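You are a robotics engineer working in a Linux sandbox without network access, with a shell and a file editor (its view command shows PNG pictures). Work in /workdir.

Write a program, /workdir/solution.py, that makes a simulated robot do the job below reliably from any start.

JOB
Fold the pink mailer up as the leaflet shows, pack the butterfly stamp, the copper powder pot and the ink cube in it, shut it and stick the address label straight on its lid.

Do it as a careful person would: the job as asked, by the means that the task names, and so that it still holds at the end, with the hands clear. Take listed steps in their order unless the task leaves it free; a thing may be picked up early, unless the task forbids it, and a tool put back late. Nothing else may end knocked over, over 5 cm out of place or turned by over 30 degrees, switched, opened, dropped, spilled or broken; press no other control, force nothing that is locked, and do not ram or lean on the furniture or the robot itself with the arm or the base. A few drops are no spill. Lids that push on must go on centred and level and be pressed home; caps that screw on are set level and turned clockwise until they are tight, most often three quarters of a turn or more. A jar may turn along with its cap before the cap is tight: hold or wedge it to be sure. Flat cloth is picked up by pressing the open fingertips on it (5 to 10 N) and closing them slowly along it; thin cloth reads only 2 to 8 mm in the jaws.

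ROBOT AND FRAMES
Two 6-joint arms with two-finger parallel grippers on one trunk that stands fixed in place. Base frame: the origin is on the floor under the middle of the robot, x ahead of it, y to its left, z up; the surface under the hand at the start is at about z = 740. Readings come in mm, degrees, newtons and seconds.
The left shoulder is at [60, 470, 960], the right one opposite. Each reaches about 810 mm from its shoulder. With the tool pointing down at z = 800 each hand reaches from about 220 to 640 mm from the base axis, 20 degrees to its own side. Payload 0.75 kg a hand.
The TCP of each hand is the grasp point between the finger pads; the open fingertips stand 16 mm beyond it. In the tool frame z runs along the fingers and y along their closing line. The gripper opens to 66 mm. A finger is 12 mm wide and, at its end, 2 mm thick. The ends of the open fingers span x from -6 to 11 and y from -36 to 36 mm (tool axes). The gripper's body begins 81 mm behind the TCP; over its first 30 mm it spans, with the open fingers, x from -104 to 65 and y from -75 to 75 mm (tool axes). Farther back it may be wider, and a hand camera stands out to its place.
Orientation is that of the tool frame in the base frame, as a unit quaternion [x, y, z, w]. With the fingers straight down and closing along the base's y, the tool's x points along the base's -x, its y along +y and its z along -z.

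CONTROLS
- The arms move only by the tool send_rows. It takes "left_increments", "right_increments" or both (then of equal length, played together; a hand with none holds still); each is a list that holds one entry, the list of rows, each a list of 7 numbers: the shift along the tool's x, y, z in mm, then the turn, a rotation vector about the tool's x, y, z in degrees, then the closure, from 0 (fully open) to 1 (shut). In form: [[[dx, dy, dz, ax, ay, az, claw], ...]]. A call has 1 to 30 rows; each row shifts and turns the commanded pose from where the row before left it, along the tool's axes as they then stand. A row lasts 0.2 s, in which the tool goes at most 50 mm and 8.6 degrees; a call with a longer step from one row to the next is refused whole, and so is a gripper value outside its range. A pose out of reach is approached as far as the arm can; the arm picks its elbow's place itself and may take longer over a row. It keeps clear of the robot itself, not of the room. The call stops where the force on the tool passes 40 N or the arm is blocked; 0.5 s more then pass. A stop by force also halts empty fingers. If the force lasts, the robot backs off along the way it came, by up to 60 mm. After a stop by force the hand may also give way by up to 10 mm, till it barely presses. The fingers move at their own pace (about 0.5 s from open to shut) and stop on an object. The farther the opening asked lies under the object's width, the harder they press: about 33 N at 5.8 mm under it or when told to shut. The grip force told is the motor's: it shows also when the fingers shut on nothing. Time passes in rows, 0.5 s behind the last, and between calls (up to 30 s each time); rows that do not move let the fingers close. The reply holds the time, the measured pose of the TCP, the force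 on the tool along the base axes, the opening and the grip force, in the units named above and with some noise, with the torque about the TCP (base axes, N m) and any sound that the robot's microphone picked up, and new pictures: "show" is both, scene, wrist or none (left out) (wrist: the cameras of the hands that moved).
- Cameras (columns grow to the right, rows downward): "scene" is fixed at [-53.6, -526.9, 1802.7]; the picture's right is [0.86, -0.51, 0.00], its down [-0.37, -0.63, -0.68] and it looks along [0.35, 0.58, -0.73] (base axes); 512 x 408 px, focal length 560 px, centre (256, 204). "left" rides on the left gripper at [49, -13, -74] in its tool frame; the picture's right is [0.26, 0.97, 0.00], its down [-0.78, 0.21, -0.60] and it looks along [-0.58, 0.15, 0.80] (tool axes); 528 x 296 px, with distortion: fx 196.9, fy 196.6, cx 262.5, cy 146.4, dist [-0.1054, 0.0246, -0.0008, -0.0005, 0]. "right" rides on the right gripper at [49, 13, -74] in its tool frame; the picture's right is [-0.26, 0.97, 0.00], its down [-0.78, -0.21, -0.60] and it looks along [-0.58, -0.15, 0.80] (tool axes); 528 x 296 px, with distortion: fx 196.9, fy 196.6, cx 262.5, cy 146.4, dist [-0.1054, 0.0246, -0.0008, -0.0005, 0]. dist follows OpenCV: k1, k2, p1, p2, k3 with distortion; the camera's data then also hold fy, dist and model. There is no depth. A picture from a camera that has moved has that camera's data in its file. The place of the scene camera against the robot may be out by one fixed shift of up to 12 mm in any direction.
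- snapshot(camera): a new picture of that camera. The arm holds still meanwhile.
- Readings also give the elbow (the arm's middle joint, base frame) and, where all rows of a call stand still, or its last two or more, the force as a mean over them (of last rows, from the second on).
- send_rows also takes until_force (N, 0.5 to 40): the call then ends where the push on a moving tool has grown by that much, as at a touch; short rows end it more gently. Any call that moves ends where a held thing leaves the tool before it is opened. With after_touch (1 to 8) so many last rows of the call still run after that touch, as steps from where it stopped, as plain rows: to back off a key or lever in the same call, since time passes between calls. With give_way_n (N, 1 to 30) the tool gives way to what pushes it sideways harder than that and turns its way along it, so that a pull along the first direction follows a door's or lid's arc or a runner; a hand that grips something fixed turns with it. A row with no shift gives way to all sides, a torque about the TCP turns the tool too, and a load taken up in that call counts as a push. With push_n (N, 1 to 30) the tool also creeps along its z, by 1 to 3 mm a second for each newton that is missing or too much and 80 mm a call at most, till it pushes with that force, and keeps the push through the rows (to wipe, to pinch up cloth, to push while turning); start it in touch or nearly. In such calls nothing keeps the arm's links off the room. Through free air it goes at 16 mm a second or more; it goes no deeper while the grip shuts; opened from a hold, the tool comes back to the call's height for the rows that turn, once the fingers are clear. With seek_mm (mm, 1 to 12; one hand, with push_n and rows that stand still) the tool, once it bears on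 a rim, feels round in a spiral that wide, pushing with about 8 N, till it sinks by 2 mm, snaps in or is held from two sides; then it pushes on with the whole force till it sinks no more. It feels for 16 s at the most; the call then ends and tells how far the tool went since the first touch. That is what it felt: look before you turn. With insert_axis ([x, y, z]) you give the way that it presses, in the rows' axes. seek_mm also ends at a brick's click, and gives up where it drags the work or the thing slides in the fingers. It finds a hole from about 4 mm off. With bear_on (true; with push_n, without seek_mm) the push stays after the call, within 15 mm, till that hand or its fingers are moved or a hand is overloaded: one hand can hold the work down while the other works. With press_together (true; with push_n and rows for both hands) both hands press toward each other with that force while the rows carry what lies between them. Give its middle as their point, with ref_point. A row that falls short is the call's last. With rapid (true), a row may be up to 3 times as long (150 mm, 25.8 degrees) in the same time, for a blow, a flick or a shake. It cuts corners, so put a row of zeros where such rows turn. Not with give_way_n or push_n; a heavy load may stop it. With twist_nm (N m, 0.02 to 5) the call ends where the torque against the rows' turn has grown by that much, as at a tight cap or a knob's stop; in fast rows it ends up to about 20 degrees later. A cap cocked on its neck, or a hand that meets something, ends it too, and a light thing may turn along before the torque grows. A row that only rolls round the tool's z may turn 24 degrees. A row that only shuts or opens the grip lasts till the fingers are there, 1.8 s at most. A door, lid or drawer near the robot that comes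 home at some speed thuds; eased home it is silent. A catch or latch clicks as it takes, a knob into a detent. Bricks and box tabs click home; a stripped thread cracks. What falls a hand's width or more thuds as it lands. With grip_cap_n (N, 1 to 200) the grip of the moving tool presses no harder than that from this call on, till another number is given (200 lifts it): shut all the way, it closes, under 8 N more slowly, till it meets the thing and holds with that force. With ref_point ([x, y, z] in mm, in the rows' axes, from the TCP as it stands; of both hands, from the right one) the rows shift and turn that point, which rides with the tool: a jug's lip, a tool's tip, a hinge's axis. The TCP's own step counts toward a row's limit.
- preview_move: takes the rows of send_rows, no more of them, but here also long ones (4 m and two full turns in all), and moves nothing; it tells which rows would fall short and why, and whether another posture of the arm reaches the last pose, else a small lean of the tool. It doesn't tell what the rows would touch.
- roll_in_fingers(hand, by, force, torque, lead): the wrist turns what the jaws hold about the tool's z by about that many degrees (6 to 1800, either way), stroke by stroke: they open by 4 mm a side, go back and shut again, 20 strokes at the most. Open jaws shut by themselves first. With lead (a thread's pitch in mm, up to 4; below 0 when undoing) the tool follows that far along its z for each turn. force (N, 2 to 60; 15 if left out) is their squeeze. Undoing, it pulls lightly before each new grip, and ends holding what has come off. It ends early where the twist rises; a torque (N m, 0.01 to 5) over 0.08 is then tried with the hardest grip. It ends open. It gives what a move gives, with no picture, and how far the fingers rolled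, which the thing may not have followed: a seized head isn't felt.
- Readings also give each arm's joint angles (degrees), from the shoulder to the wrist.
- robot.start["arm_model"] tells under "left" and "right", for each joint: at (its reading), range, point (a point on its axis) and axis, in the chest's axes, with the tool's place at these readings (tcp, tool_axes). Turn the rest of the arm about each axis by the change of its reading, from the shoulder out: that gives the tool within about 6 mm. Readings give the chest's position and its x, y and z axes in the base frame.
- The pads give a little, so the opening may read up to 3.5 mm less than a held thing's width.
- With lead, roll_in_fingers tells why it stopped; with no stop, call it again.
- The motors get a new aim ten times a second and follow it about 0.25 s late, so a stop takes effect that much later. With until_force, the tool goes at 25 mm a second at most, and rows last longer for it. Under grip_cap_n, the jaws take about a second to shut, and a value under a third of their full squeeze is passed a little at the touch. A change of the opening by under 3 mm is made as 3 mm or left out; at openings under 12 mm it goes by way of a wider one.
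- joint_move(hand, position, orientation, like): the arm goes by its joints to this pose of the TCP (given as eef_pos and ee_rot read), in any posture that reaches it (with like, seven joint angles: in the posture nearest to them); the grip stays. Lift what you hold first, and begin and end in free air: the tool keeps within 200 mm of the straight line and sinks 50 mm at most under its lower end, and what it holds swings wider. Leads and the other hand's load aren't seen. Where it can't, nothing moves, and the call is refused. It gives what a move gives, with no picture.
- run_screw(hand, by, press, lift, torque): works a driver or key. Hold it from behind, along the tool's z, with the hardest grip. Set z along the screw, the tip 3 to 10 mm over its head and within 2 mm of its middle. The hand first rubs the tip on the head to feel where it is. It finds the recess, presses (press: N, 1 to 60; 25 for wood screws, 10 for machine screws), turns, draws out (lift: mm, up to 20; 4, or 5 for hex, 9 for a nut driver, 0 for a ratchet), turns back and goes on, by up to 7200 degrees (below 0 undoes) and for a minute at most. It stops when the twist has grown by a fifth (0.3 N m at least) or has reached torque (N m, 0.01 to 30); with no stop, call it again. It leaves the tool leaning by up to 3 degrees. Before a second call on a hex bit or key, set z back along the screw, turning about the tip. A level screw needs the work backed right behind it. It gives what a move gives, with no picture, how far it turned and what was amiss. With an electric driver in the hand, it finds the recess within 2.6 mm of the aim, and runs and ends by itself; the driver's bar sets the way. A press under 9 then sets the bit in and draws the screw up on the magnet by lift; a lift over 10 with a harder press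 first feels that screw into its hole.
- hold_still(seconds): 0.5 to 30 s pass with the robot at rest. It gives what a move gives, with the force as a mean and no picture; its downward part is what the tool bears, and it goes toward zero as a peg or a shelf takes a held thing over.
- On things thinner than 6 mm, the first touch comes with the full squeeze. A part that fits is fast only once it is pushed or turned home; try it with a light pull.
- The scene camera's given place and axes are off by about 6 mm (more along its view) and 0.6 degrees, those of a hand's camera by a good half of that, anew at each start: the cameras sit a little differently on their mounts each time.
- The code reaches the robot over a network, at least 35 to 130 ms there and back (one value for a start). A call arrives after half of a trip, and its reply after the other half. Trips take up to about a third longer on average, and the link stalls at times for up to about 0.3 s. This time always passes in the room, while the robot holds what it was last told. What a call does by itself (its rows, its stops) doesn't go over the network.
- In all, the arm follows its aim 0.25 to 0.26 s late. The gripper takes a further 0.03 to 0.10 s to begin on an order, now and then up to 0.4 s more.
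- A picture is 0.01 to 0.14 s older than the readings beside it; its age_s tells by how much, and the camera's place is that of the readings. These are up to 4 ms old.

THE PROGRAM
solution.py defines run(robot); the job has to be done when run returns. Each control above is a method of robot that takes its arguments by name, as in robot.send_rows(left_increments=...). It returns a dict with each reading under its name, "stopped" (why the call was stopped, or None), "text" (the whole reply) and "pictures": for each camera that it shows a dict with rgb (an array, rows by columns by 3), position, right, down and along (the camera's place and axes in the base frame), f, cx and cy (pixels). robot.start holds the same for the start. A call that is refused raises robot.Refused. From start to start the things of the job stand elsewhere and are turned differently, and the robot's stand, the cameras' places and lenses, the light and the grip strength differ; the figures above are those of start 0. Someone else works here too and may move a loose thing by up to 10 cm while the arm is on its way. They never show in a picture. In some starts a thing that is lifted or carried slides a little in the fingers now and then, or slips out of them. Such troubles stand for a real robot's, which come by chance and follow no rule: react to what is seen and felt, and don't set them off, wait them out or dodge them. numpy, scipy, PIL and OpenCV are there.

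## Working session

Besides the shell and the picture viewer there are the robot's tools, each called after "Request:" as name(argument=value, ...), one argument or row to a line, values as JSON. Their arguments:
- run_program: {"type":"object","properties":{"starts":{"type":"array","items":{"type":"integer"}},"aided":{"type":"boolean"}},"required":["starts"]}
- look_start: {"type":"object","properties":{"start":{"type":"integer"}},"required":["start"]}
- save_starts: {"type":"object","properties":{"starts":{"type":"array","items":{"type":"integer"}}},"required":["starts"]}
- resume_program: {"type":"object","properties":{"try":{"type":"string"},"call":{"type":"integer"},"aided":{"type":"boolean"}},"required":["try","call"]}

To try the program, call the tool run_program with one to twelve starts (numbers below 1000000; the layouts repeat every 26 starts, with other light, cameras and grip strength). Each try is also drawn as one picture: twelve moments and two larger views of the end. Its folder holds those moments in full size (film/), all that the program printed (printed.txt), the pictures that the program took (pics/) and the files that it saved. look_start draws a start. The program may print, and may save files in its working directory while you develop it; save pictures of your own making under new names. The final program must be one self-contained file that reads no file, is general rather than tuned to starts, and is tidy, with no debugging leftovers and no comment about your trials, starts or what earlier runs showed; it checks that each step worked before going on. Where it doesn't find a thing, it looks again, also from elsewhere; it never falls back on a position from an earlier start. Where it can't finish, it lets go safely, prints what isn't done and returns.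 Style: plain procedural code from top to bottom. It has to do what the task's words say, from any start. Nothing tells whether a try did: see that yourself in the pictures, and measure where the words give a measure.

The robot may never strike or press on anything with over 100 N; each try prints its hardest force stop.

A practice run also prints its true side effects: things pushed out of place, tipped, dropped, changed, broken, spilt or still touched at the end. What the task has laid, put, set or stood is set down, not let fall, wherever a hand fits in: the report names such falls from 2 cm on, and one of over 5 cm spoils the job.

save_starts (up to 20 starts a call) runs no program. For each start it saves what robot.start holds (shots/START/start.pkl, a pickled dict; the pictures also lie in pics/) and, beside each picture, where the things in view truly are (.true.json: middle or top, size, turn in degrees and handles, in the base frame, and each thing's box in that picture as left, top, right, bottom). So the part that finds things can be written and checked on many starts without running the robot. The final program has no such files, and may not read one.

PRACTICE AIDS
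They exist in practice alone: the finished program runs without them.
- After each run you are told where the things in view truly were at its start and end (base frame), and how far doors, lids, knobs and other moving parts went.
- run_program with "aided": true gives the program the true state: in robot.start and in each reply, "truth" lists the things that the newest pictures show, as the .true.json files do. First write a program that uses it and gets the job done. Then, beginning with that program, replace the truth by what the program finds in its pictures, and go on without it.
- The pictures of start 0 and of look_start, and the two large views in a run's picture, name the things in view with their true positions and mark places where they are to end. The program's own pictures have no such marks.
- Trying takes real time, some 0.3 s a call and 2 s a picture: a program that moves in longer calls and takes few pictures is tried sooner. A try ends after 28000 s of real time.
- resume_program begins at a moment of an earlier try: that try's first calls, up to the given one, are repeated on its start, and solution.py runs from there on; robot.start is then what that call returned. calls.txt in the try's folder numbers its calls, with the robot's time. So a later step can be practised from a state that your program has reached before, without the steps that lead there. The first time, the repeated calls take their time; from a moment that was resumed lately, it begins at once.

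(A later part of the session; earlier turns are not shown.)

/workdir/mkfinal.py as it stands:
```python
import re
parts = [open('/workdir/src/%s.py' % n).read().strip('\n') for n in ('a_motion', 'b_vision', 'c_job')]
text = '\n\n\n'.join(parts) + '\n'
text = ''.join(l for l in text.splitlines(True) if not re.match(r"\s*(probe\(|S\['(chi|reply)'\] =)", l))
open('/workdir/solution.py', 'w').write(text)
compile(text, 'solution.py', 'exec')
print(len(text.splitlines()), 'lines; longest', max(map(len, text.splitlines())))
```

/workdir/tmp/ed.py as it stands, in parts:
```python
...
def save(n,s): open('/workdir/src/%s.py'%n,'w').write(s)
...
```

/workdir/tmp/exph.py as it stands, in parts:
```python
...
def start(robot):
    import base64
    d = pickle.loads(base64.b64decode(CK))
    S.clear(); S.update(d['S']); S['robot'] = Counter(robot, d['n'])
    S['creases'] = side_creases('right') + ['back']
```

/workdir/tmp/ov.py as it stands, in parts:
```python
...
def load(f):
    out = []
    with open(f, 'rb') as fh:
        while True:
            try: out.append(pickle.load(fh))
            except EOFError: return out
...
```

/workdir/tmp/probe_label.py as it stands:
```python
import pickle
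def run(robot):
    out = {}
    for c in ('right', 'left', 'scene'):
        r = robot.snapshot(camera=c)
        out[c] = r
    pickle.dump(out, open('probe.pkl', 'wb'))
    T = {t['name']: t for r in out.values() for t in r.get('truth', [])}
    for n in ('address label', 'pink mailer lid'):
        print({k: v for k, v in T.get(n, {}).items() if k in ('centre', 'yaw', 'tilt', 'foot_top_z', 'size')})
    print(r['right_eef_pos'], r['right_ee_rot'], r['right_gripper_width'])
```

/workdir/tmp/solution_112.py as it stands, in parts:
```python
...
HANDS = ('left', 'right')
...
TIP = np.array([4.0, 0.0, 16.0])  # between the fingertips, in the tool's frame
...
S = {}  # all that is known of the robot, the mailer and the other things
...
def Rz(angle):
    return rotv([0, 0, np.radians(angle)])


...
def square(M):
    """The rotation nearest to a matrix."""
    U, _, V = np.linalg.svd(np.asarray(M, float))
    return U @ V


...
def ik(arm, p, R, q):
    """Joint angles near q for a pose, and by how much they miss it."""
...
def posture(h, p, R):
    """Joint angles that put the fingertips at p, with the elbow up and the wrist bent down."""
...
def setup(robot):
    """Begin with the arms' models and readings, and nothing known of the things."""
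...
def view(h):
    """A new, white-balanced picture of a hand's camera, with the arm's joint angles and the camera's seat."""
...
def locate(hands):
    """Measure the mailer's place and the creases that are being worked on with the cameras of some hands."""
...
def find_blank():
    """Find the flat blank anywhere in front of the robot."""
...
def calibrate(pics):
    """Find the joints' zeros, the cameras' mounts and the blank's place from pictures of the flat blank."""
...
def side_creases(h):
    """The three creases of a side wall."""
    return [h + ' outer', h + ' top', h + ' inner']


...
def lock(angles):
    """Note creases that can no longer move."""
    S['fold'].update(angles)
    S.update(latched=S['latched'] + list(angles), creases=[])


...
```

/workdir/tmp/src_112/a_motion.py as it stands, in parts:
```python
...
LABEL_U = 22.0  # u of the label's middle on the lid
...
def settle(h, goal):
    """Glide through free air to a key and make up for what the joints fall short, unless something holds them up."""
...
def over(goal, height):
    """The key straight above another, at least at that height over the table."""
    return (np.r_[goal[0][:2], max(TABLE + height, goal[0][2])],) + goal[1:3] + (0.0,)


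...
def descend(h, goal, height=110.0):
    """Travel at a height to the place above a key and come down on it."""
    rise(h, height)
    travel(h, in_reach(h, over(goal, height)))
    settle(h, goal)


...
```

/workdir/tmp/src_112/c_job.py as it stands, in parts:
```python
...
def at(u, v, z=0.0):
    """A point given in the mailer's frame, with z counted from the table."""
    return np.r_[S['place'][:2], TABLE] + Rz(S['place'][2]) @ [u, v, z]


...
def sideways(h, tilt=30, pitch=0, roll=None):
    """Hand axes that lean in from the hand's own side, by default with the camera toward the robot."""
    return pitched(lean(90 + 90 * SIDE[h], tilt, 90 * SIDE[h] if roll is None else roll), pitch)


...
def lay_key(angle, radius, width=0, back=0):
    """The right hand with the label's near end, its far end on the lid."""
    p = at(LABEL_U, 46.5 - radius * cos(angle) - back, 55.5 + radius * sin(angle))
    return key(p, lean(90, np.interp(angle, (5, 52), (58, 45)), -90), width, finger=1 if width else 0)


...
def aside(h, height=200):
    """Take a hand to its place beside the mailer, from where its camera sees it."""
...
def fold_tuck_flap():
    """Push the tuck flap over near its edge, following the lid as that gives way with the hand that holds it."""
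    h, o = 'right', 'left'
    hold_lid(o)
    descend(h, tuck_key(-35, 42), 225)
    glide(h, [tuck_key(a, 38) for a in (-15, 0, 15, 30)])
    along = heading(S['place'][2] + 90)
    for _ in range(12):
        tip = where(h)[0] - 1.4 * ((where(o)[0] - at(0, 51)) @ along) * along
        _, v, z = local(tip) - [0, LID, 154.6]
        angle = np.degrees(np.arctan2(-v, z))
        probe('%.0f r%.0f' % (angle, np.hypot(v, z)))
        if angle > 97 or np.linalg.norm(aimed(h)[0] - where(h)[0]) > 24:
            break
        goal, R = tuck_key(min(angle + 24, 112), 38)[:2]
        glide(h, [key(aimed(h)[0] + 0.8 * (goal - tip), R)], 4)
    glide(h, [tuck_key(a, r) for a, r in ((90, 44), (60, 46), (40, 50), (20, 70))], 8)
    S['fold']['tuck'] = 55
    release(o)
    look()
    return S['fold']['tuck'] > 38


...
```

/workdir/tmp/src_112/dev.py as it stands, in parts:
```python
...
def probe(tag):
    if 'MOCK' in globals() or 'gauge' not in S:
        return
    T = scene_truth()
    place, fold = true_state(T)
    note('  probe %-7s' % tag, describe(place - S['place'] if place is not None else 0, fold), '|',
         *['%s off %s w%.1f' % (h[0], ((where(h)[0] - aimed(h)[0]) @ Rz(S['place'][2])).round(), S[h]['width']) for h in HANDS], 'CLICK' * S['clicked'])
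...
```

Request:
resume_program(
  try="105_start1046",
  call=647,
  aided=true,
)

```text
start 1046: the program crashed; ended at 1327 s after 3 calls; force stops 0; side effects: kit label is still touched; picture: runs/114_start1046/film.png
truly, at the start (base frame, mm): pink mailer middle [362.0, -18.0, 741.0], turned -76.0 degrees; butterfly stamp middle [448.0, 296.0, 752.0], turned -160.0 degrees; pink mailer inside top [366.0, -17.0, 743.0], turned -76.0 degrees; copper powder pot middle [429.0, 412.0, 758.0], turned -177.0 degrees; ink cube middle [312.0, 316.0, 750.0], turned -143.0 degrees; address label middle [393.0, -330.0, 815.0], turned -79.0 degrees; pink mailer front wall middle [287.0, -37.0, 741.0], turned to 0.0 degrees (shut 90.0, open 0.0); pink mailer left inner wall middle [319.0, 150.0, 741.0], turned to -0.0 degrees (shut 90.0, open 0.0); pink mailer right front ear middle [314.0, -141.0, 741.0], turned to -0.0 degrees (shut 90.0, open 0.0); pink mailer left back ear middle [410.0, 105.0, 741.0], turned to 0.0 degrees (shut 90.0, open 0.0); pink mailer left wall top middle [326.0, 122.0, 741.0], turned to -0.0 degrees (shut 90.0, open 0.0); pink mailer left lid wing middle [489.0, 113.0, 741.0], turned to 0.0 degrees (shut 90.0, open 0.0); pink mailer right outer wall middle [391.0, -130.0, 741.0], turned to -0.0 degrees (shut 90.0, open 0.0); pink mailer left outer wall middle [334.0, 93.0, 741.0], turned to -0.0 degrees (shut 90.0, open 0.0); pink mailer left front ear middle [261.0, 67.0, 741.0], turned to -0.0 degrees (shut 90.0, open 0.0); pink mailer right wall top middle [398.0, -159.0, 741.0], turned to -0.0 degrees (shut 90.0, open 0.0)
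truly, at the end (base frame, mm): pink mailer inside top [412.0, 5.0, 743.0], turned -89.0 degrees; address label middle [427.0, -17.0, 838.0], turned -88.0 degrees; pink mailer lid middle [408.0, 5.0, 792.0], turned to 91.2 degrees (shut 90.0, open 0.0); pink mailer right wall top middle [409.0, -80.0, 795.0], turned to 82.7 degrees (shut 90.0, open 0.0); pink mailer tuck flap middle [359.0, 4.0, 767.0], turned to 88.3 degrees (shut 90.0, open 0.0); pink mailer front wall middle [356.0, 4.0, 768.0], turned to 89.1 degrees (shut 90.0, open 0.0); pink mailer right inner wall middle [409.0, -76.0, 770.0], turned to 96.5 degrees (shut 90.0, open 0.0); pink mailer back wall middle [458.0, 6.0, 768.0], turned to 91.3 degrees (shut 90.0, open 0.0); pink mailer left wall top middle [407.0, 90.0, 794.0], turned to 94.9 degrees (shut 90.0, open 0.0); pink mailer left lid wing middle [407.0, 81.0, 773.0], turned to 93.1 degrees (shut 90.0, open 0.0); pink mailer left outer wall middle [406.0, 93.0, 768.0], turned to 89.5 degrees (shut 90.0, open 0.0); label feeder middle [432.0, -323.0, 777.0], turned -79.0 degrees; mailer leaflet middle [750.0, 45.0, 873.0], turned -90.0 degrees
truly, parts that move: pink mailer front wall turns from 90 (shut) to 0 (open) degrees: 0 at the start, 0 to 155.2 on the way, 89.1 at the end; pink mailer left inner wall turns from 90 (shut) to 0 (open) degrees: -0 at the start, -0 to 105.3 on the way, 84.3 at the end; pink mailer right front ear turns from 90 (shut) to 0 (open) degrees: -0 at the start, -56.6 to 164.6 on the way, 89.4 at the end; pink mailer left back ear turns from 90 (shut) to 0 (open) degrees: 0 at the start, 0 to 172 on the way, 89.5 at the end; pink mailer left wall top turns from 90 (shut) to 0 (open) degrees: -0 at the start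, -0 to 99.5 on the way, 94.9 at the end; pink mailer left lid wing turns from 90 (shut) to 0 (open) degrees: 0 at the start, 0 to 172 on the way, 93.1 at the end; pink mailer right outer wall turns from 90 (shut) to 0 (open) degrees: -0 at the start, -0 to 90.5 on the way, 89.5 at the end; pink mailer left outer wall turns from 90 (shut) to 0 (open) degrees: -0 at the start, -0 to 90.5 on the way, 89.5 at the end
{'centre': [427.0, -17.0, 838.0], 'size': [70.0, 90.0, 0.0], 'yaw': -88.0, 'tilt': 50, 'foot_top_z': [804.0, 873.0]}
{'centre': [408.0, 5.0, 792.0]}
Traceback (most recent call last):
  File "solution.py", line 11, in run
    print(r['right_eef_pos'], r['right_ee_rot'], r['right_gripper_width'])
          ~^^^^^^^^^^^^^^^^^
KeyError: 'right_eef_pos'
```

```bash
cd /workdir && cp solution.py tmp/probe_label.py && cp tmp/solution_112.py solution.py && ls runs | tail -5 && ls runs/113_start1054 runs/113_start1054/pics | tail -15 && python3 - <<'E'
import pickle, numpy as np
from PIL import Image
sheet=Image.new('RGB',(2*1056,2*592))
for i,r in enumerate(('113_start1054','114_start1046')):
    d=pickle.load(open(f'runs/{r}/probe.pkl','rb'))
    for j,c in enumerate(('right','left')):
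        sheet.paste(Image.fromarray(np.uint8(d[c]['pictures'][c]['rgb'])).resize((1056,592),Image.LANCZOS),(j*1056,i*592))
sheet.save('tmp/probe.png')
E
```

```text
112_start1057
112_start1058
112_start1059
113_start1054
114_start1046
calls.txt
film
film.png
pics
printed.txt
probe.pkl
solution.py

runs/113_start1054/pics:
661_right.json
661_right.png
662_left.json
662_left.png
663_scene.json
663_scene.png
```

View /workdir/tmp/probe.png

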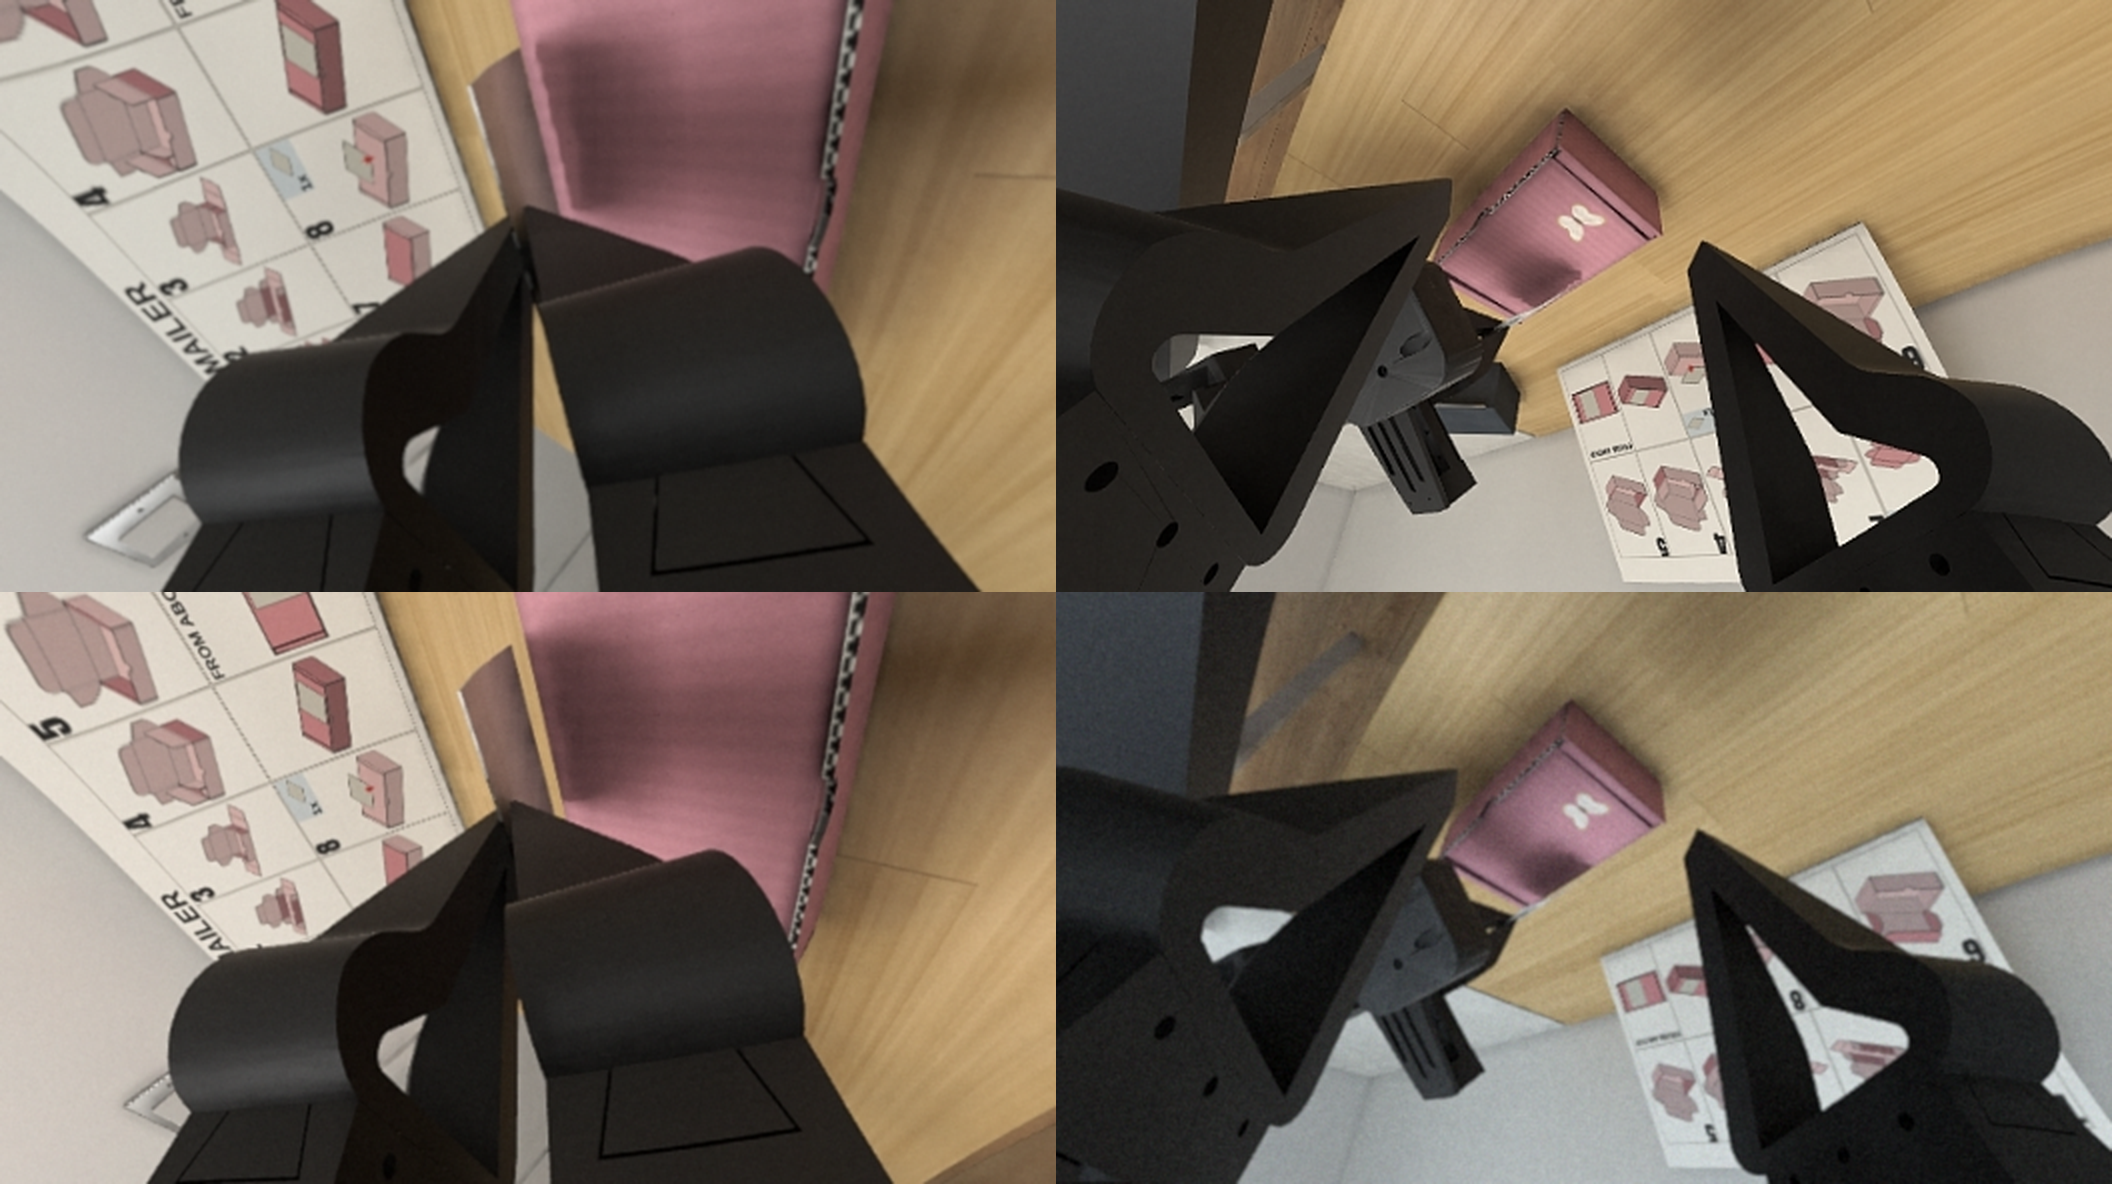

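Request:
save_starts(
  starts=[1054,1046],
)

```text
shots/1054: start.pkl, pics/000_scene.true.json, pics/000_right.true.json, pics/000_left.true.json
shots/1046: start.pkl, pics/000_scene.true.json, pics/000_right.true.json, pics/000_left.true.json
```

```bash
cd /workdir && ls runs/112_start1054/pics | grep png | tr '\n' ' ' | cut -c1-700; echo; ls runs/112_start1054/pics | grep png | tail -9 | tr '\n' ' '; echo; ls runs/105_start1046/pics | grep png | tr '\n' ' ' | cut -c1-700; echo;  ls runs/105_start1046/pics | grep png | tail -9 | tr '\n' ' '; cat runs/113_start1054/pics/661_right.json; grep -n "def survey" -A40 src/c_job.py; grep -n "def lock" -A8 src/c_job.py; grep -n "lock(" src/c_job.py; head -60 runs/112_start1054/calls.txt | grep snap | cut -d' ' -f1 | tr '\n' ' '
```

```text
000_left.png 000_right.png 000_scene.png 007_left.png 008_right.png 009_left.png 010_right.png 016_left.png 018_left.png 021_left.png 023_left.png 027_left.png 029_left.png 035_right.png 037_right.png 040_right.png 042_right.png 046_right.png 048_right.png 056_left.png 059_left.png 061_left.png 064_left.png 067_left.png 070_left.png 077_right.png 079_right.png 082_right.png 084_right.png 090_left.png 091_right.png 107_left.png 108_right.png 115_left.png 128_left.png 138_right.png 150_right.png 162_left.png 177_left.png 188_left.png 206_left.png 207_left.png 220_right.png 240_right.png 247_right.png 260_right.png 269_right.png 271_right.png 282_right.png 291_left.png 293_left.png 304_left.png

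615_right.png 622_right.png 637_left.png 638_right.png 639_left.png 640_right.png 645_right.png 654_right.png 681_right.png 
000_left.png 000_right.png 000_scene.png 007_left.png 008_right.png 009_left.png 010_right.png 016_left.png 018_left.png 021_left.png 023_left.png 027_left.png 029_left.png 035_right.png 037_right.png 040_right.png 042_right.png 046_right.png 048_right.png 056_left.png 059_left.png 061_left.png 064_left.png 067_left.png 070_left.png 077_right.png 079_right.png 082_right.png 084_right.png 090_left.png 091_right.png 105_left.png 106_right.png 116_left.png 130_left.png 141_right.png 153_right.png 163_left.png 181_left.png 192_left.png 208_left.png 209_left.png 221_right.png 242_right.png 250_right.png 264_right.png 272_right.png 274_right.png 286_right.png 296_left.png 298_left.png 308_left.png

662_right.png 666_right.png 682_left.png 683_right.png 684_left.png 685_right.png 690_right.png 700_right.png 727_right.png {"position": [327.8, -58.4, 921.1], "right": [-0.6635, 0.0822, -0.7437], "down": [-0.4248, 0.7768, 0.4649], "along": [0.6159, 0.6244, -0.4804], "f": 196.9, "cx": 262.5, "cy": 146.4, "fy": 196.6, "dist": [-0.1054, 0.0246, -0.0008, -0.0005, 0], "model": "radial", "age_s": 0.03}412:def survey():
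413-    """Find the blank, and calibrate both arms on pictures of it from many sides."""
414-    for h in HANDS:
415-        park(h)
416-    for height in (250, 300, 200):
417-        for h in HANDS:
418-            aside(h, height)
419-        if find_blank():
420-            break
421-    else:
422-        return False
423-    for h in HANDS:
424-        park(h)
425-    pics, middle = [], at(0, 60)
426-    for h in HANDS:
427-        d = middle - S[h]['point'][1]
428-        azimuth = np.degrees(np.arctan2(d[1], d[0]))
429-        for back, height, swing, tilt, roll in ((120, 130, -10, 20, 45), (60, 150, 0, 15, 0), (110, 100, 15, 35, -60),
430-                                                (40, 120, 0, 30, -130), (20, 130, -5, 35, 60), (60, 130, 0, 25, 110)):
431-            for k in range(30):
432-                goal = key(middle - (back + 4 * k) * heading(azimuth) + height * UP,
433-                           hand_axes(azimuth + SIDE[h] * swing, tilt + k, SIDE[h] * roll), 66)
434-                if np.linalg.norm(goal[0] - 216 * goal[1][:, 2] - S[h]['point'][1]) < 560:
435-                    break
436-            travel(h, goal)
437-            pics.append(view(h))
438-        park(h)
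439-    if not calibrate(pics):
440-        return False
441-    x = card_points({}, S['place'])[:, 0]
442-    S.update(near=x.min(), far=max(x.max(), 560))  # the free depth of the table; the leaflet stands behind it
443-    return True
444-
445-
446-def others(name):
447-    """What the left hand has to keep clear of while it deals with a thing."""
448-    return [n for n in S['seen'] if n != name] + [TRAY] * bool(S['latched'])
449-
450-
451-def best_azimuth(name, foot, azimuths):
452-    """The azimuth from which the left hand best takes or sets down a thing at that place, and its merit."""
902:def lock(angles):
903-    """Note creases that can no longer move."""
904-    S['fold'].update(angles)
905-    S.update(latched=S['latched'] + list(angles), creases=[])
906-
907-
908-def latch_side(h):
909-    """Squeeze and press a rolled side until its tab has clicked home."""
910-    if not rolled(h) and not roll_side(h):
902:def lock(angles):
919:    lock(dict.fromkeys(side_creases(h), 90))
920:    lock({'base': 0, 'front': 88.5, 'back': 88.5, h + ' front ear': 88, h + ' back ear': 88})
1105:    lock({'lid': 90, 'tuck': 90, 'left wing': 90, 'right wing': 90})
5 6 7 8 12 14 16 18 21 23 27 29 31 33 36 38 44 46 48 50 53 55 
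```

```bash
cd /workdir && cat > tmp/relook.py <<'E'
import sys, json, pickle, glob, numpy as np, time
from PIL import Image
sys.path.insert(0, '/workdir/tmp')
import solution_112 as M
from solution_112 import *
np.set_printoptions(precision=1, suppress=True)
class R: pass
def go(start, run, probe, looks, lid, yaw):
    r = R(); r.start = pickle.load(open(f'shots/{start}/start.pkl', 'rb'))
    setup(r)
    seat = {}
    for h in HANDS:
        pic = r.start['pictures'][h]
        c, C = np.array(pic['position'], float), square(np.array([pic['right'], pic['down'], pic['along']]).T)
        p, Rr = S[h]['read']; seat[h] = Rr.T @ (c - p), Rr.T @ C
    queue = []
    def snapshot(camera):
        f = queue.pop(0); assert camera in f, (camera, f)
        pic = json.load(open(f[:-4] + '.json')); pic['rgb'] = np.array(Image.open(f).convert('RGB'))
        c, C = np.array(pic['position'], float), square(np.array([pic['right'], pic['down'], pic['along']]).T)
        Rr = C @ seat[camera][1].T; p = c - Rr @ seat[camera][0]
        S[camera]['read'] = p, Rr
        S[camera]['q'] = ik(S[camera], p, Rr, posture(camera, p + Rr @ TIP, Rr))[0]
        return dict(pictures={camera: pic})
    r.snapshot = snapshot
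    pics = sorted(glob.glob(f'runs/{run}/pics/*.png'))[3:]
    queue += pics[:16]
    find_blank()
    print(calibrate([view('left' if 'left' in f else 'right') for f in pics[4:16]]), S['place'])
    for h in HANDS:
        lock(dict.fromkeys(side_creases(h), 90)); lock({'base': 0, 'front': 88.5, 'back': 88.5, h + ' front ear': 88, h + ' back ear': 88})
    lock({'lid': 90, 'tuck': 90, 'left wing': 90, 'right wing': 90})
    S['place'] = np.r_[lid, yaw].astype(float)
    for _ in range(2):
        queue += [f'runs/{run}/pics/{n}.png' for n in looks]; locate(HANDS)
    base = S['place'].copy(); print('look', base)
    for hands in (('right',), HANDS, ('left',)):
        for off in ((0, 0, 0), (40, 50, 10), (-60, -30, -15)):
            S['place'] = base + off
            queue += [glob.glob(f'runs/{probe}/pics/*_{h}.png')[0] for h in hands]
            t = time.time(); ok = locate(hands)
            print(hands, off, ok, 'du dv', (np.r_[S['place'][:2] - base[:2], 0] @ Rz(base[2]))[:2], 'dyaw %.1f' % (S['place'][2] - base[2]), '%.1fs' % (time.time() - t))
if __name__ == '__main__':
    go(1054, '112_start1054', '113_start1054', ('639_left', '640_right'), (403, -4), -90)
    go(1046, '105_start1046', '114_start1046', ('684_left', '685_right'), (408, 5), -89)
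E
python3 tmp/relook.py
```

```text
True [334.5 -11.3 -76.5]
look [402.7  -1.3 -90.2]
('right',) (0, 0, 0) True du dv [0.8 4. ] dyaw 0.6 0.3s
('right',) (40, 50, 10) True du dv [37.3  4.5] dyaw 0.8 0.3s
('right',) (-60, -30, -15) True du dv [31.1  4.5] dyaw 0.6 0.3s
('left', 'right') (0, 0, 0) True du dv [-1.5  3.6] dyaw 0.8 0.5s
('left', 'right') (40, 50, 10) True du dv [-1.6  3.4] dyaw 0.9 0.5s
('left', 'right') (-60, -30, -15) True du dv [-1.4  3.6] dyaw 0.8 0.5s
('left',) (0, 0, 0) True du dv [-1.9 -0.7] dyaw 0.2 0.2s
('left',) (40, 50, 10) True du dv [-2.  -0.6] dyaw 0.3 0.3s
('left',) (-60, -30, -15) True du dv [-1.7 -0.9] dyaw -0.2 0.2s
True [358.3 -16.5 -76. ]
look [403.6   6.2 -89.3]
('right',) (0, 0, 0) True du dv [ 3.7 -0.8] dyaw -0.4 0.3s
('right',) (40, 50, 10) True du dv [-6.6 -0.7] dyaw -0.5 0.4s
('right',) (-60, -30, -15) True du dv [15.6 -0.9] dyaw -0.2 0.4s
('left', 'right') (0, 0, 0) True du dv [-0.8 -0.7] dyaw -0.4 0.5s
('left', 'right') (40, 50, 10) True du dv [-0.9 -0.7] dyaw -0.4 0.5s
('left', 'right') (-60, -30, -15) True du dv [-0.8 -0.7] dyaw -0.5 0.5s
('left',) (0, 0, 0) True du dv [-1.  -0.4] dyaw 0.0 0.2s
('left',) (40, 50, 10) True du dv [-1.  -0.3] dyaw 0.1 0.3s
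('left',) (-60, -30, -15) True du dv [-0.8 -0.3] dyaw 0.0 0.3s
```

```bash
cd /workdir && python3 - <<'E'
p='src/c_job.py'; s=open(p).read()
old='''    h, o = 'right', 'left'
    R = sideways(o, 30)
    descend(h, over(lay_key(52, 74), 130), 150)
    settle(h, over(lay_key(52, 74), 122))
'''
new='''    h, o = 'right', 'left'
    for height in (200, 280, 200, 245):  # the lid is little longer than the label, so it is measured from close by
        before = at(0, 0)
        aside(o, height)
        descend(h, over(lay_key(52, 74), 130), 150)
        if locate(HANDS) and np.linalg.norm(at(0, 0) - before) < 15:
            break
    else:
        return False
    R = sideways(o, 30)
    settle(h, over(lay_key(52, 74), 122))
'''
assert s.count(old)==1
s=s.replace(old,new).replace("p = at(LABEL_U, 46.5 - radius","p = at(LABEL_U, 45.5 - radius")
open(p,'w').write(s)
E
python3 mkfinal.py && python3 tmp/lint.py | grep -v "unused local" | head -4
ls runs/112_start1053/pics | grep png | awk -F_ '$1>490 && $1<600' | tr '\n' ' '; echo; ls runs/112_start1058/pics | grep png | awk -F_ '$1>440 && $1<550' | tr '\n' ' '
grep -n "^def best_azimuth" -A75 src/c_job.py; grep -n "^def pack(" -B2 -A40 src/c_job.py; grep -n "^def attempt" -B32 -A25 src/c_job.py
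```

```text
2152 lines; longest 120
undefined []
unused ['panel_edge', 'panel_masks', 'run']
dups []
keys ['carrying', 'clicked', 'creases', 'ear', 'far', 'fold', 'goals', 'heel', 'latched', 'left', 'near', 'packed', 'place', 'robot', 'seen']
491_right.png 500_left.png 511_right.png 525_left.png 527_right.png 530_left.png 531_right.png 537_left.png 547_left.png 548_right.png 549_left.png 550_right.png 556_left.png 561_left.png 572_right.png 585_left.png 587_right.png 589_left.png 590_right.png 
445_left.png 446_right.png 453_left.png 464_left.png 465_right.png 466_left.png 467_right.png 474_left.png 479_left.png 492_right.png 506_left.png 508_right.png 511_left.png 512_right.png 520_left.png 531_right.png 544_left.png 546_right.png 548_left.png 549_right.png 451:def best_azimuth(name, foot, azimuths):
452-    """The azimuth from which the left hand best takes or sets down a thing at that place, and its merit."""
453-    d = foot - S['left']['point'][1]
454-
455-    def merit(azimuth):
456-        aslant = wrap(azimuth - np.degrees(np.arctan2(d[1], d[0])))  # the wrist's roll ends where this is nought
457-        room = hand_room('left', item_key(name, foot, azimuth, 66), others(name), np.outer((0, 30, 60, 90), UP))
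458-        return min(*room, abs(aslant) - 15, 10) - 0.02 * abs(aslant - 45)
459-
460-    return max(((azimuth, merit(azimuth)) for azimuth in azimuths), key=lambda option: option[1])
461-
462-
463-def cross(name, goal):
464-    """Bring the left hand to a key on its way to a thing or with it, as low as the tray and the other things allow."""
465-    h, arm = 'left', S['left']
466-    here, balls = key(*aimed(h)), hand_balls(h, arm['opening'])
467-    if S['carrying']:
468-        balls = np.vstack([balls, [4, 0, 10, 32]])
469-
470-    def risk(height):
471-        ends = [in_reach(h, over(k, z))[:2] for k in (here, goal) for z in range(110, height, 20)]
472-        lifted = tips_at(arm, in_reach(h, over(here, height))[0], arm['aim'] + arm['zero'])
473-        way = route(h, lifted, in_reach(h, over(goal, height)))
474-        poses = [(p - R @ TIP, R) for p, R in ends] + [fk(arm, q)[:2] for q in way]
475-        room = (gap(np.array([p + balls[:, :3] @ R.T for p, R in poses]), others(name)) - balls[:, 3]).min(1)
476-        return np.sum(np.maximum(14 - room, 0) ** 2) + 0.5 * height
477-
478-    descend(h, goal, min(range(50 if S['carrying'] else 90, 271, 20), key=risk))
479-
480-
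481-def draw_away(name):
482-    """Slide a thing away from the tray under a fingertip."""
483-    h, (top, yaw) = 'left', S['seen'][name]
484-    R, goal = sideways(h, 40, 0, 0), top + [0, 60, 0]
485-    descend(h, key(top + 10 * UP, R, 0))
486-    glide(h, [key(top, R), key(top, R, 0, 5), key(goal, R, 0, 5), key(goal, R)], 3)
487-    S['seen'][name] = goal, yaw
488-
489-
490-def in_tray(name):
491-    """Whether a thing was last seen inside the folded tray."""
492-    u, v, _ = local(S['seen'][name][0])
493-    return bool(S['latched']) and abs(u) < 66 and abs(v) < 40
494-
495-
496-def pick_up(name):
497-    """Take a thing from the table with the left hand and tell how it is turned against the hand's azimuth."""
498-    h, just_found = 'left', False
499-    for _ in range(5):
500-        top, yaw = S['seen'][name]
501-        azimuths = np.arange(-180, 180, 10) if name == POT else yaw + np.arange(4) * 90
502-        azimuth, merit = best_azimuth(name, np.r_[top[:2], TABLE], azimuths)
503-        if in_tray(name):
504-            break
505-        if merit < 0 and S['latched'] and gap(top, [TRAY]) < 95:
506-            draw_away(name)
507-            just_found = False
508-            continue
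509-        cross(name, over(item_key(name, np.r_[top[:2], TABLE], azimuth, 66), 62))
510-        if not (spot(name, h) or just_found):
511-            just_found = search(name)
512-            if not just_found:
513-                break
514-        elif np.linalg.norm(S['seen'][name][0] - top) < 12:
515-            top, seen_yaw = S['seen'][name]
516-            azimuth += 0 if name == POT else (seen_yaw - azimuth + 45) % 90 - 45
517-            goal = item_key(name, np.r_[top[:2], TABLE], azimuth, 66)
518-            settle(h, over(goal, 45))
519-            settle(h, goal)
520-            grip(h, 0, grip_cap_n=20)
521-            if not 28 < S[h]['width'] < 54:
522-                raise Failed('the %s is not in the fingers' % name)
523-            S['carrying'] = name, key(*goal[:2])
524-            return seen_yaw - azimuth
525-    raise Failed('the %s is not to be found on the table' % name)
526-
954-
955-
956:def pack(name):
957-    """Carry a thing round to the left of the tray, in over its wall, and stand it in its place."""
958-    h, height = 'left', ITEMS[name]['grip'] + 84
959-    if not in_tray(name):
960-        if not place_tray():
961-            return False
962-        u, v = S['goals'][name] = free_place(name)
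963-        gate = key(at(-220, -45, height), packed_key(name)[1])
964-        descend(h, gate)
965-        turned = pick_up(name)
966-        cross(name, gate)
967-        locate(['right'])
968-        goal = packed_key(name)
969-        glide(h, [key(at(u, -25, height), goal[1]), over(goal, height - 10)], 15, 7, True)
970-        set_down(goal)
971-        S['seen'][name] = at(u, v, CARD + ITEMS[name]['size'][2]), S['place'][2] + 90 + turned
972-        glide(h, [key(at(u, -20, 90), goal[1], 66)], 15, 7, True)
973-        found = spot(name, h)
974-        glide(h, [gate], 20, 7, True)
975-        locate(['right'])
976-        if not (found or search(name)) or not in_tray(name):
977-            return False
978-    S['goals'][name] = local(S['seen'].pop(name)[0])[:2]  # from now on it goes where the tray goes
979-    S['packed'].append(name)
980-    return True
981-
982-
983-def hold_lid(h):
984-    """Have a hand hold the upright lid: the left one from over its flat wing, the right one by the bent tuck flap."""
985-    if S[h]['holds']:
986-        return look()
987-    if not place_tray():
988-        raise Failed('the tray is not in its place')
989-    if h == 'left':
990-        pinch(h, 'lid', key(at(-47, LID, 106), sideways(h, 50, roll=180), 66), 8, 225)
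991-    else:
992-        tuck = S['fold']['tuck']
993-        R = lean(90, tuck, -90)
994-        pinch(h, 'tuck flap', key(at(10, LID, 154.6) - 14 * R[:, 2], R, 40), 8, 200, -50 * R[:, 2])
995-    for _ in range(2):  # follow the lid, should it sink
996-        p, R = aimed(h)
366-
367-
368-def back_off(h):
369-    """Put back what a hand carries, open it, draw it out along its fingers and lift it."""
370-    for _ in range(3):
371-        try:
372-            if h == 'left' and S['carrying'] and S[h]['width'] > 28:
373-                name, goal = S['carrying']
374-                rise(h, 95)
375-                cross(name, over(goal, 50))
376-                set_down(goal)
377-            elif S[h]['holds']:
378-                release(h)
379-            elif aimed(h)[0][2] < TABLE + 180:
380-                let_go(h, min(66, S[h]['width'] + 24), 40)
381-            return rise(h, 130)
382-        except (Failed, S['robot'].Refused) as trouble:
383-            print('The %s hand did not get clear: %s' % (h, trouble))
384-
385-
386-def recover():
387-    """After a trouble: the hand that holds the mailer bears down anew, the other gets clear, and both look."""
388-    for h in sorted(HANDS, key=lambda h: not S[h]['press']):
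389-        if S[h]['press'] and not S[other(h)]['press']:
390-            heel(h, 0)
391-        else:
392-            back_off(h)
393-    S.update(carrying=None, heel=0)
394-    if 'far' in S:
395-        look()
396-
397-
398:def attempt(what, act, *args, tries=3):
399-    """Repeat a step until it reports that it has worked."""
400-    for _ in range(tries):
401-        try:
402-            if act(*args):
403-                return
404-        except Failed as trouble:
405-            print('Trouble while trying to %s: %s' % (what, trouble))
406-            recover()
407-    raise Failed('could not ' + what)
408-
409-
410-# ---------------------------------------------------------------- getting ready
411-
412-def survey():
413-    """Find the blank, and calibrate both arms on pictures of it from many sides."""
414-    for h in HANDS:
415-        park(h)
416-    for height in (250, 300, 200):
417-        for h in HANDS:
418-            aside(h, height)
419-        if find_blank():
420-            break
421-    else:
422-        return False
423-    for h in HANDS:
```

```bash
cd /workdir && python3 - <<'E'
from PIL import Image, ImageDraw
rows=[('112_start1053',['530_left','537_left','549_left','561_left']),('112_start1058',['445_left','453_left','466_left','479_left'])]
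sheet=Image.new('RGB',(4*528,2*296))
for r,(run,ns) in enumerate(rows):
    for c,n in enumerate(ns):
        im=Image.open(f'runs/{run}/pics/{n}.png').convert('RGB'); ImageDraw.Draw(im).text((4,4),run+' '+n,fill=(255,255,0)); sheet.paste(im,(c*528,r*296))
sheet.save('tmp/inc.png')
E
grep -n "^def fold_back_ear" -A32 src/c_job.py
```

```text
640:def fold_back_ear(h):
641-    """Lift a back ear by the friction of a finger on its edge and fold it flat, so that it springs back to upright."""
642-    o, name = other(h), h + ' back ear'
643-
644-    def ear(angle, radius, lead=0, tilt=8, width=66):
645-        return key(side_arc(h, 84.8, 74, angle, radius) + lead, sideways(h, tilt), width, finger=1)
646-
647-    pin(o, -SIDE[h] * 34, 42, sideways(o, 20), name)
648-    inward = heading(S['place'][2] + 90 + 90 * SIDE[h])
649-    descend(h, ear(0, 54.4, 8 * UP))
650-    if S['fold'][name] < 18:
651-        lead = give(h, 9 * inward) * [1, 1, 0.6]
652-        glide(h, [ear(0, 54.4, -2.5 * UP), ear(0, 48.4, -2 * UP), ear(0, 48.4, lead - 2 * UP)], 2)
653-        glide(h, [ear(a, 48.4, lead - 2 * UP) for a in range(5, 56, 5)], 3)
654-        glide(h, [ear(50, 62.4), ear(25, 60.4), ear(8, 56.4)])
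655-    up = [ear(a, 48.4, 4 * inward - min(14, 48.4 * sin(a) - 6) * UP, 8, 66 - 36 * (a - 25) / 65)
656-          for a in np.linspace(25, 90, 9)]
657-    glide(h, up + [ear(a, 34, 2 * UP, 8 + 17 * (a - 90) / 90, 30) for a in np.linspace(105, 180, 8)], 6)
658-    glide(h, [ear(a, 34 + (180 - a) / 4, 0, 25, 30) for a in np.linspace(165, 90, 6)], 8)
659-    S['fold'][name] = 91
660-    look()
661-    return S['fold'][name] > 78
662-
663-
664-def fold_back_wall():
665-    """Break the back wall's crease by its standing ear: partly where the flat blank has room, then fully."""
666-    h, o = 'left', 'right'
667-    stage, angle, R = ('back', 64, sideways(o, 28, 6)) if S['fold']['back'] < 19 else ('front', 87, facing(o, 16))
668-    pin(o, 55, -22, R, stage, 15)
669-    take_ear('low ear', 1)
670-    turn_ear(angle, 2, 5)
671-    turn_ear(angle / 2 - 2, 1)
672-    aside(h)
```

View /workdir/tmp/inc.png

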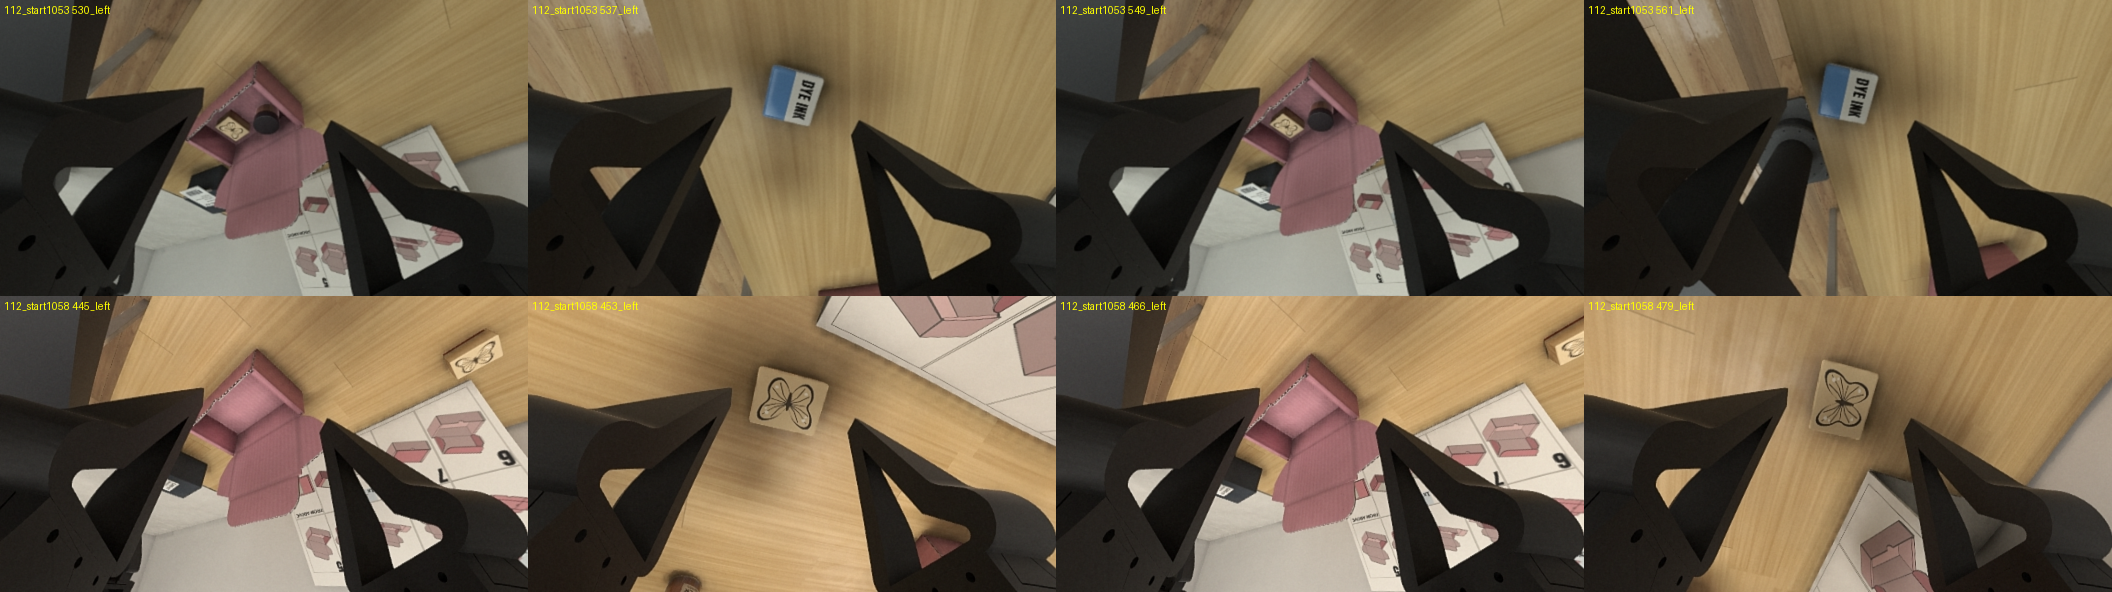

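```bash
cd /workdir && python3 mkfinal.py && cp solution.py tmp/solution_115.py && rm -rf tmp/src_115 && cp -r src tmp/src_115 && diff tmp/solution_112.py solution.py
```

```text
2152 lines; longest 120
1092c1092
<     p = at(LABEL_U, 46.5 - radius * cos(angle) - back, 55.5 + radius * sin(angle))
---
>     p = at(LABEL_U, 45.5 - radius * cos(angle) - back, 55.5 + radius * sin(angle))
2084a2085,2092
>     for height in (200, 280, 200, 245):  # the lid is little longer than the label, so it is measured from close by
>         before = at(0, 0)
>         aside(o, height)
>         descend(h, over(lay_key(52, 74), 130), 150)
>         if locate(HANDS) and np.linalg.norm(at(0, 0) - before) < 15:
>             break
>     else:
>         return False
2086d2093
<     descend(h, over(lay_key(52, 74), 130), 150)
```

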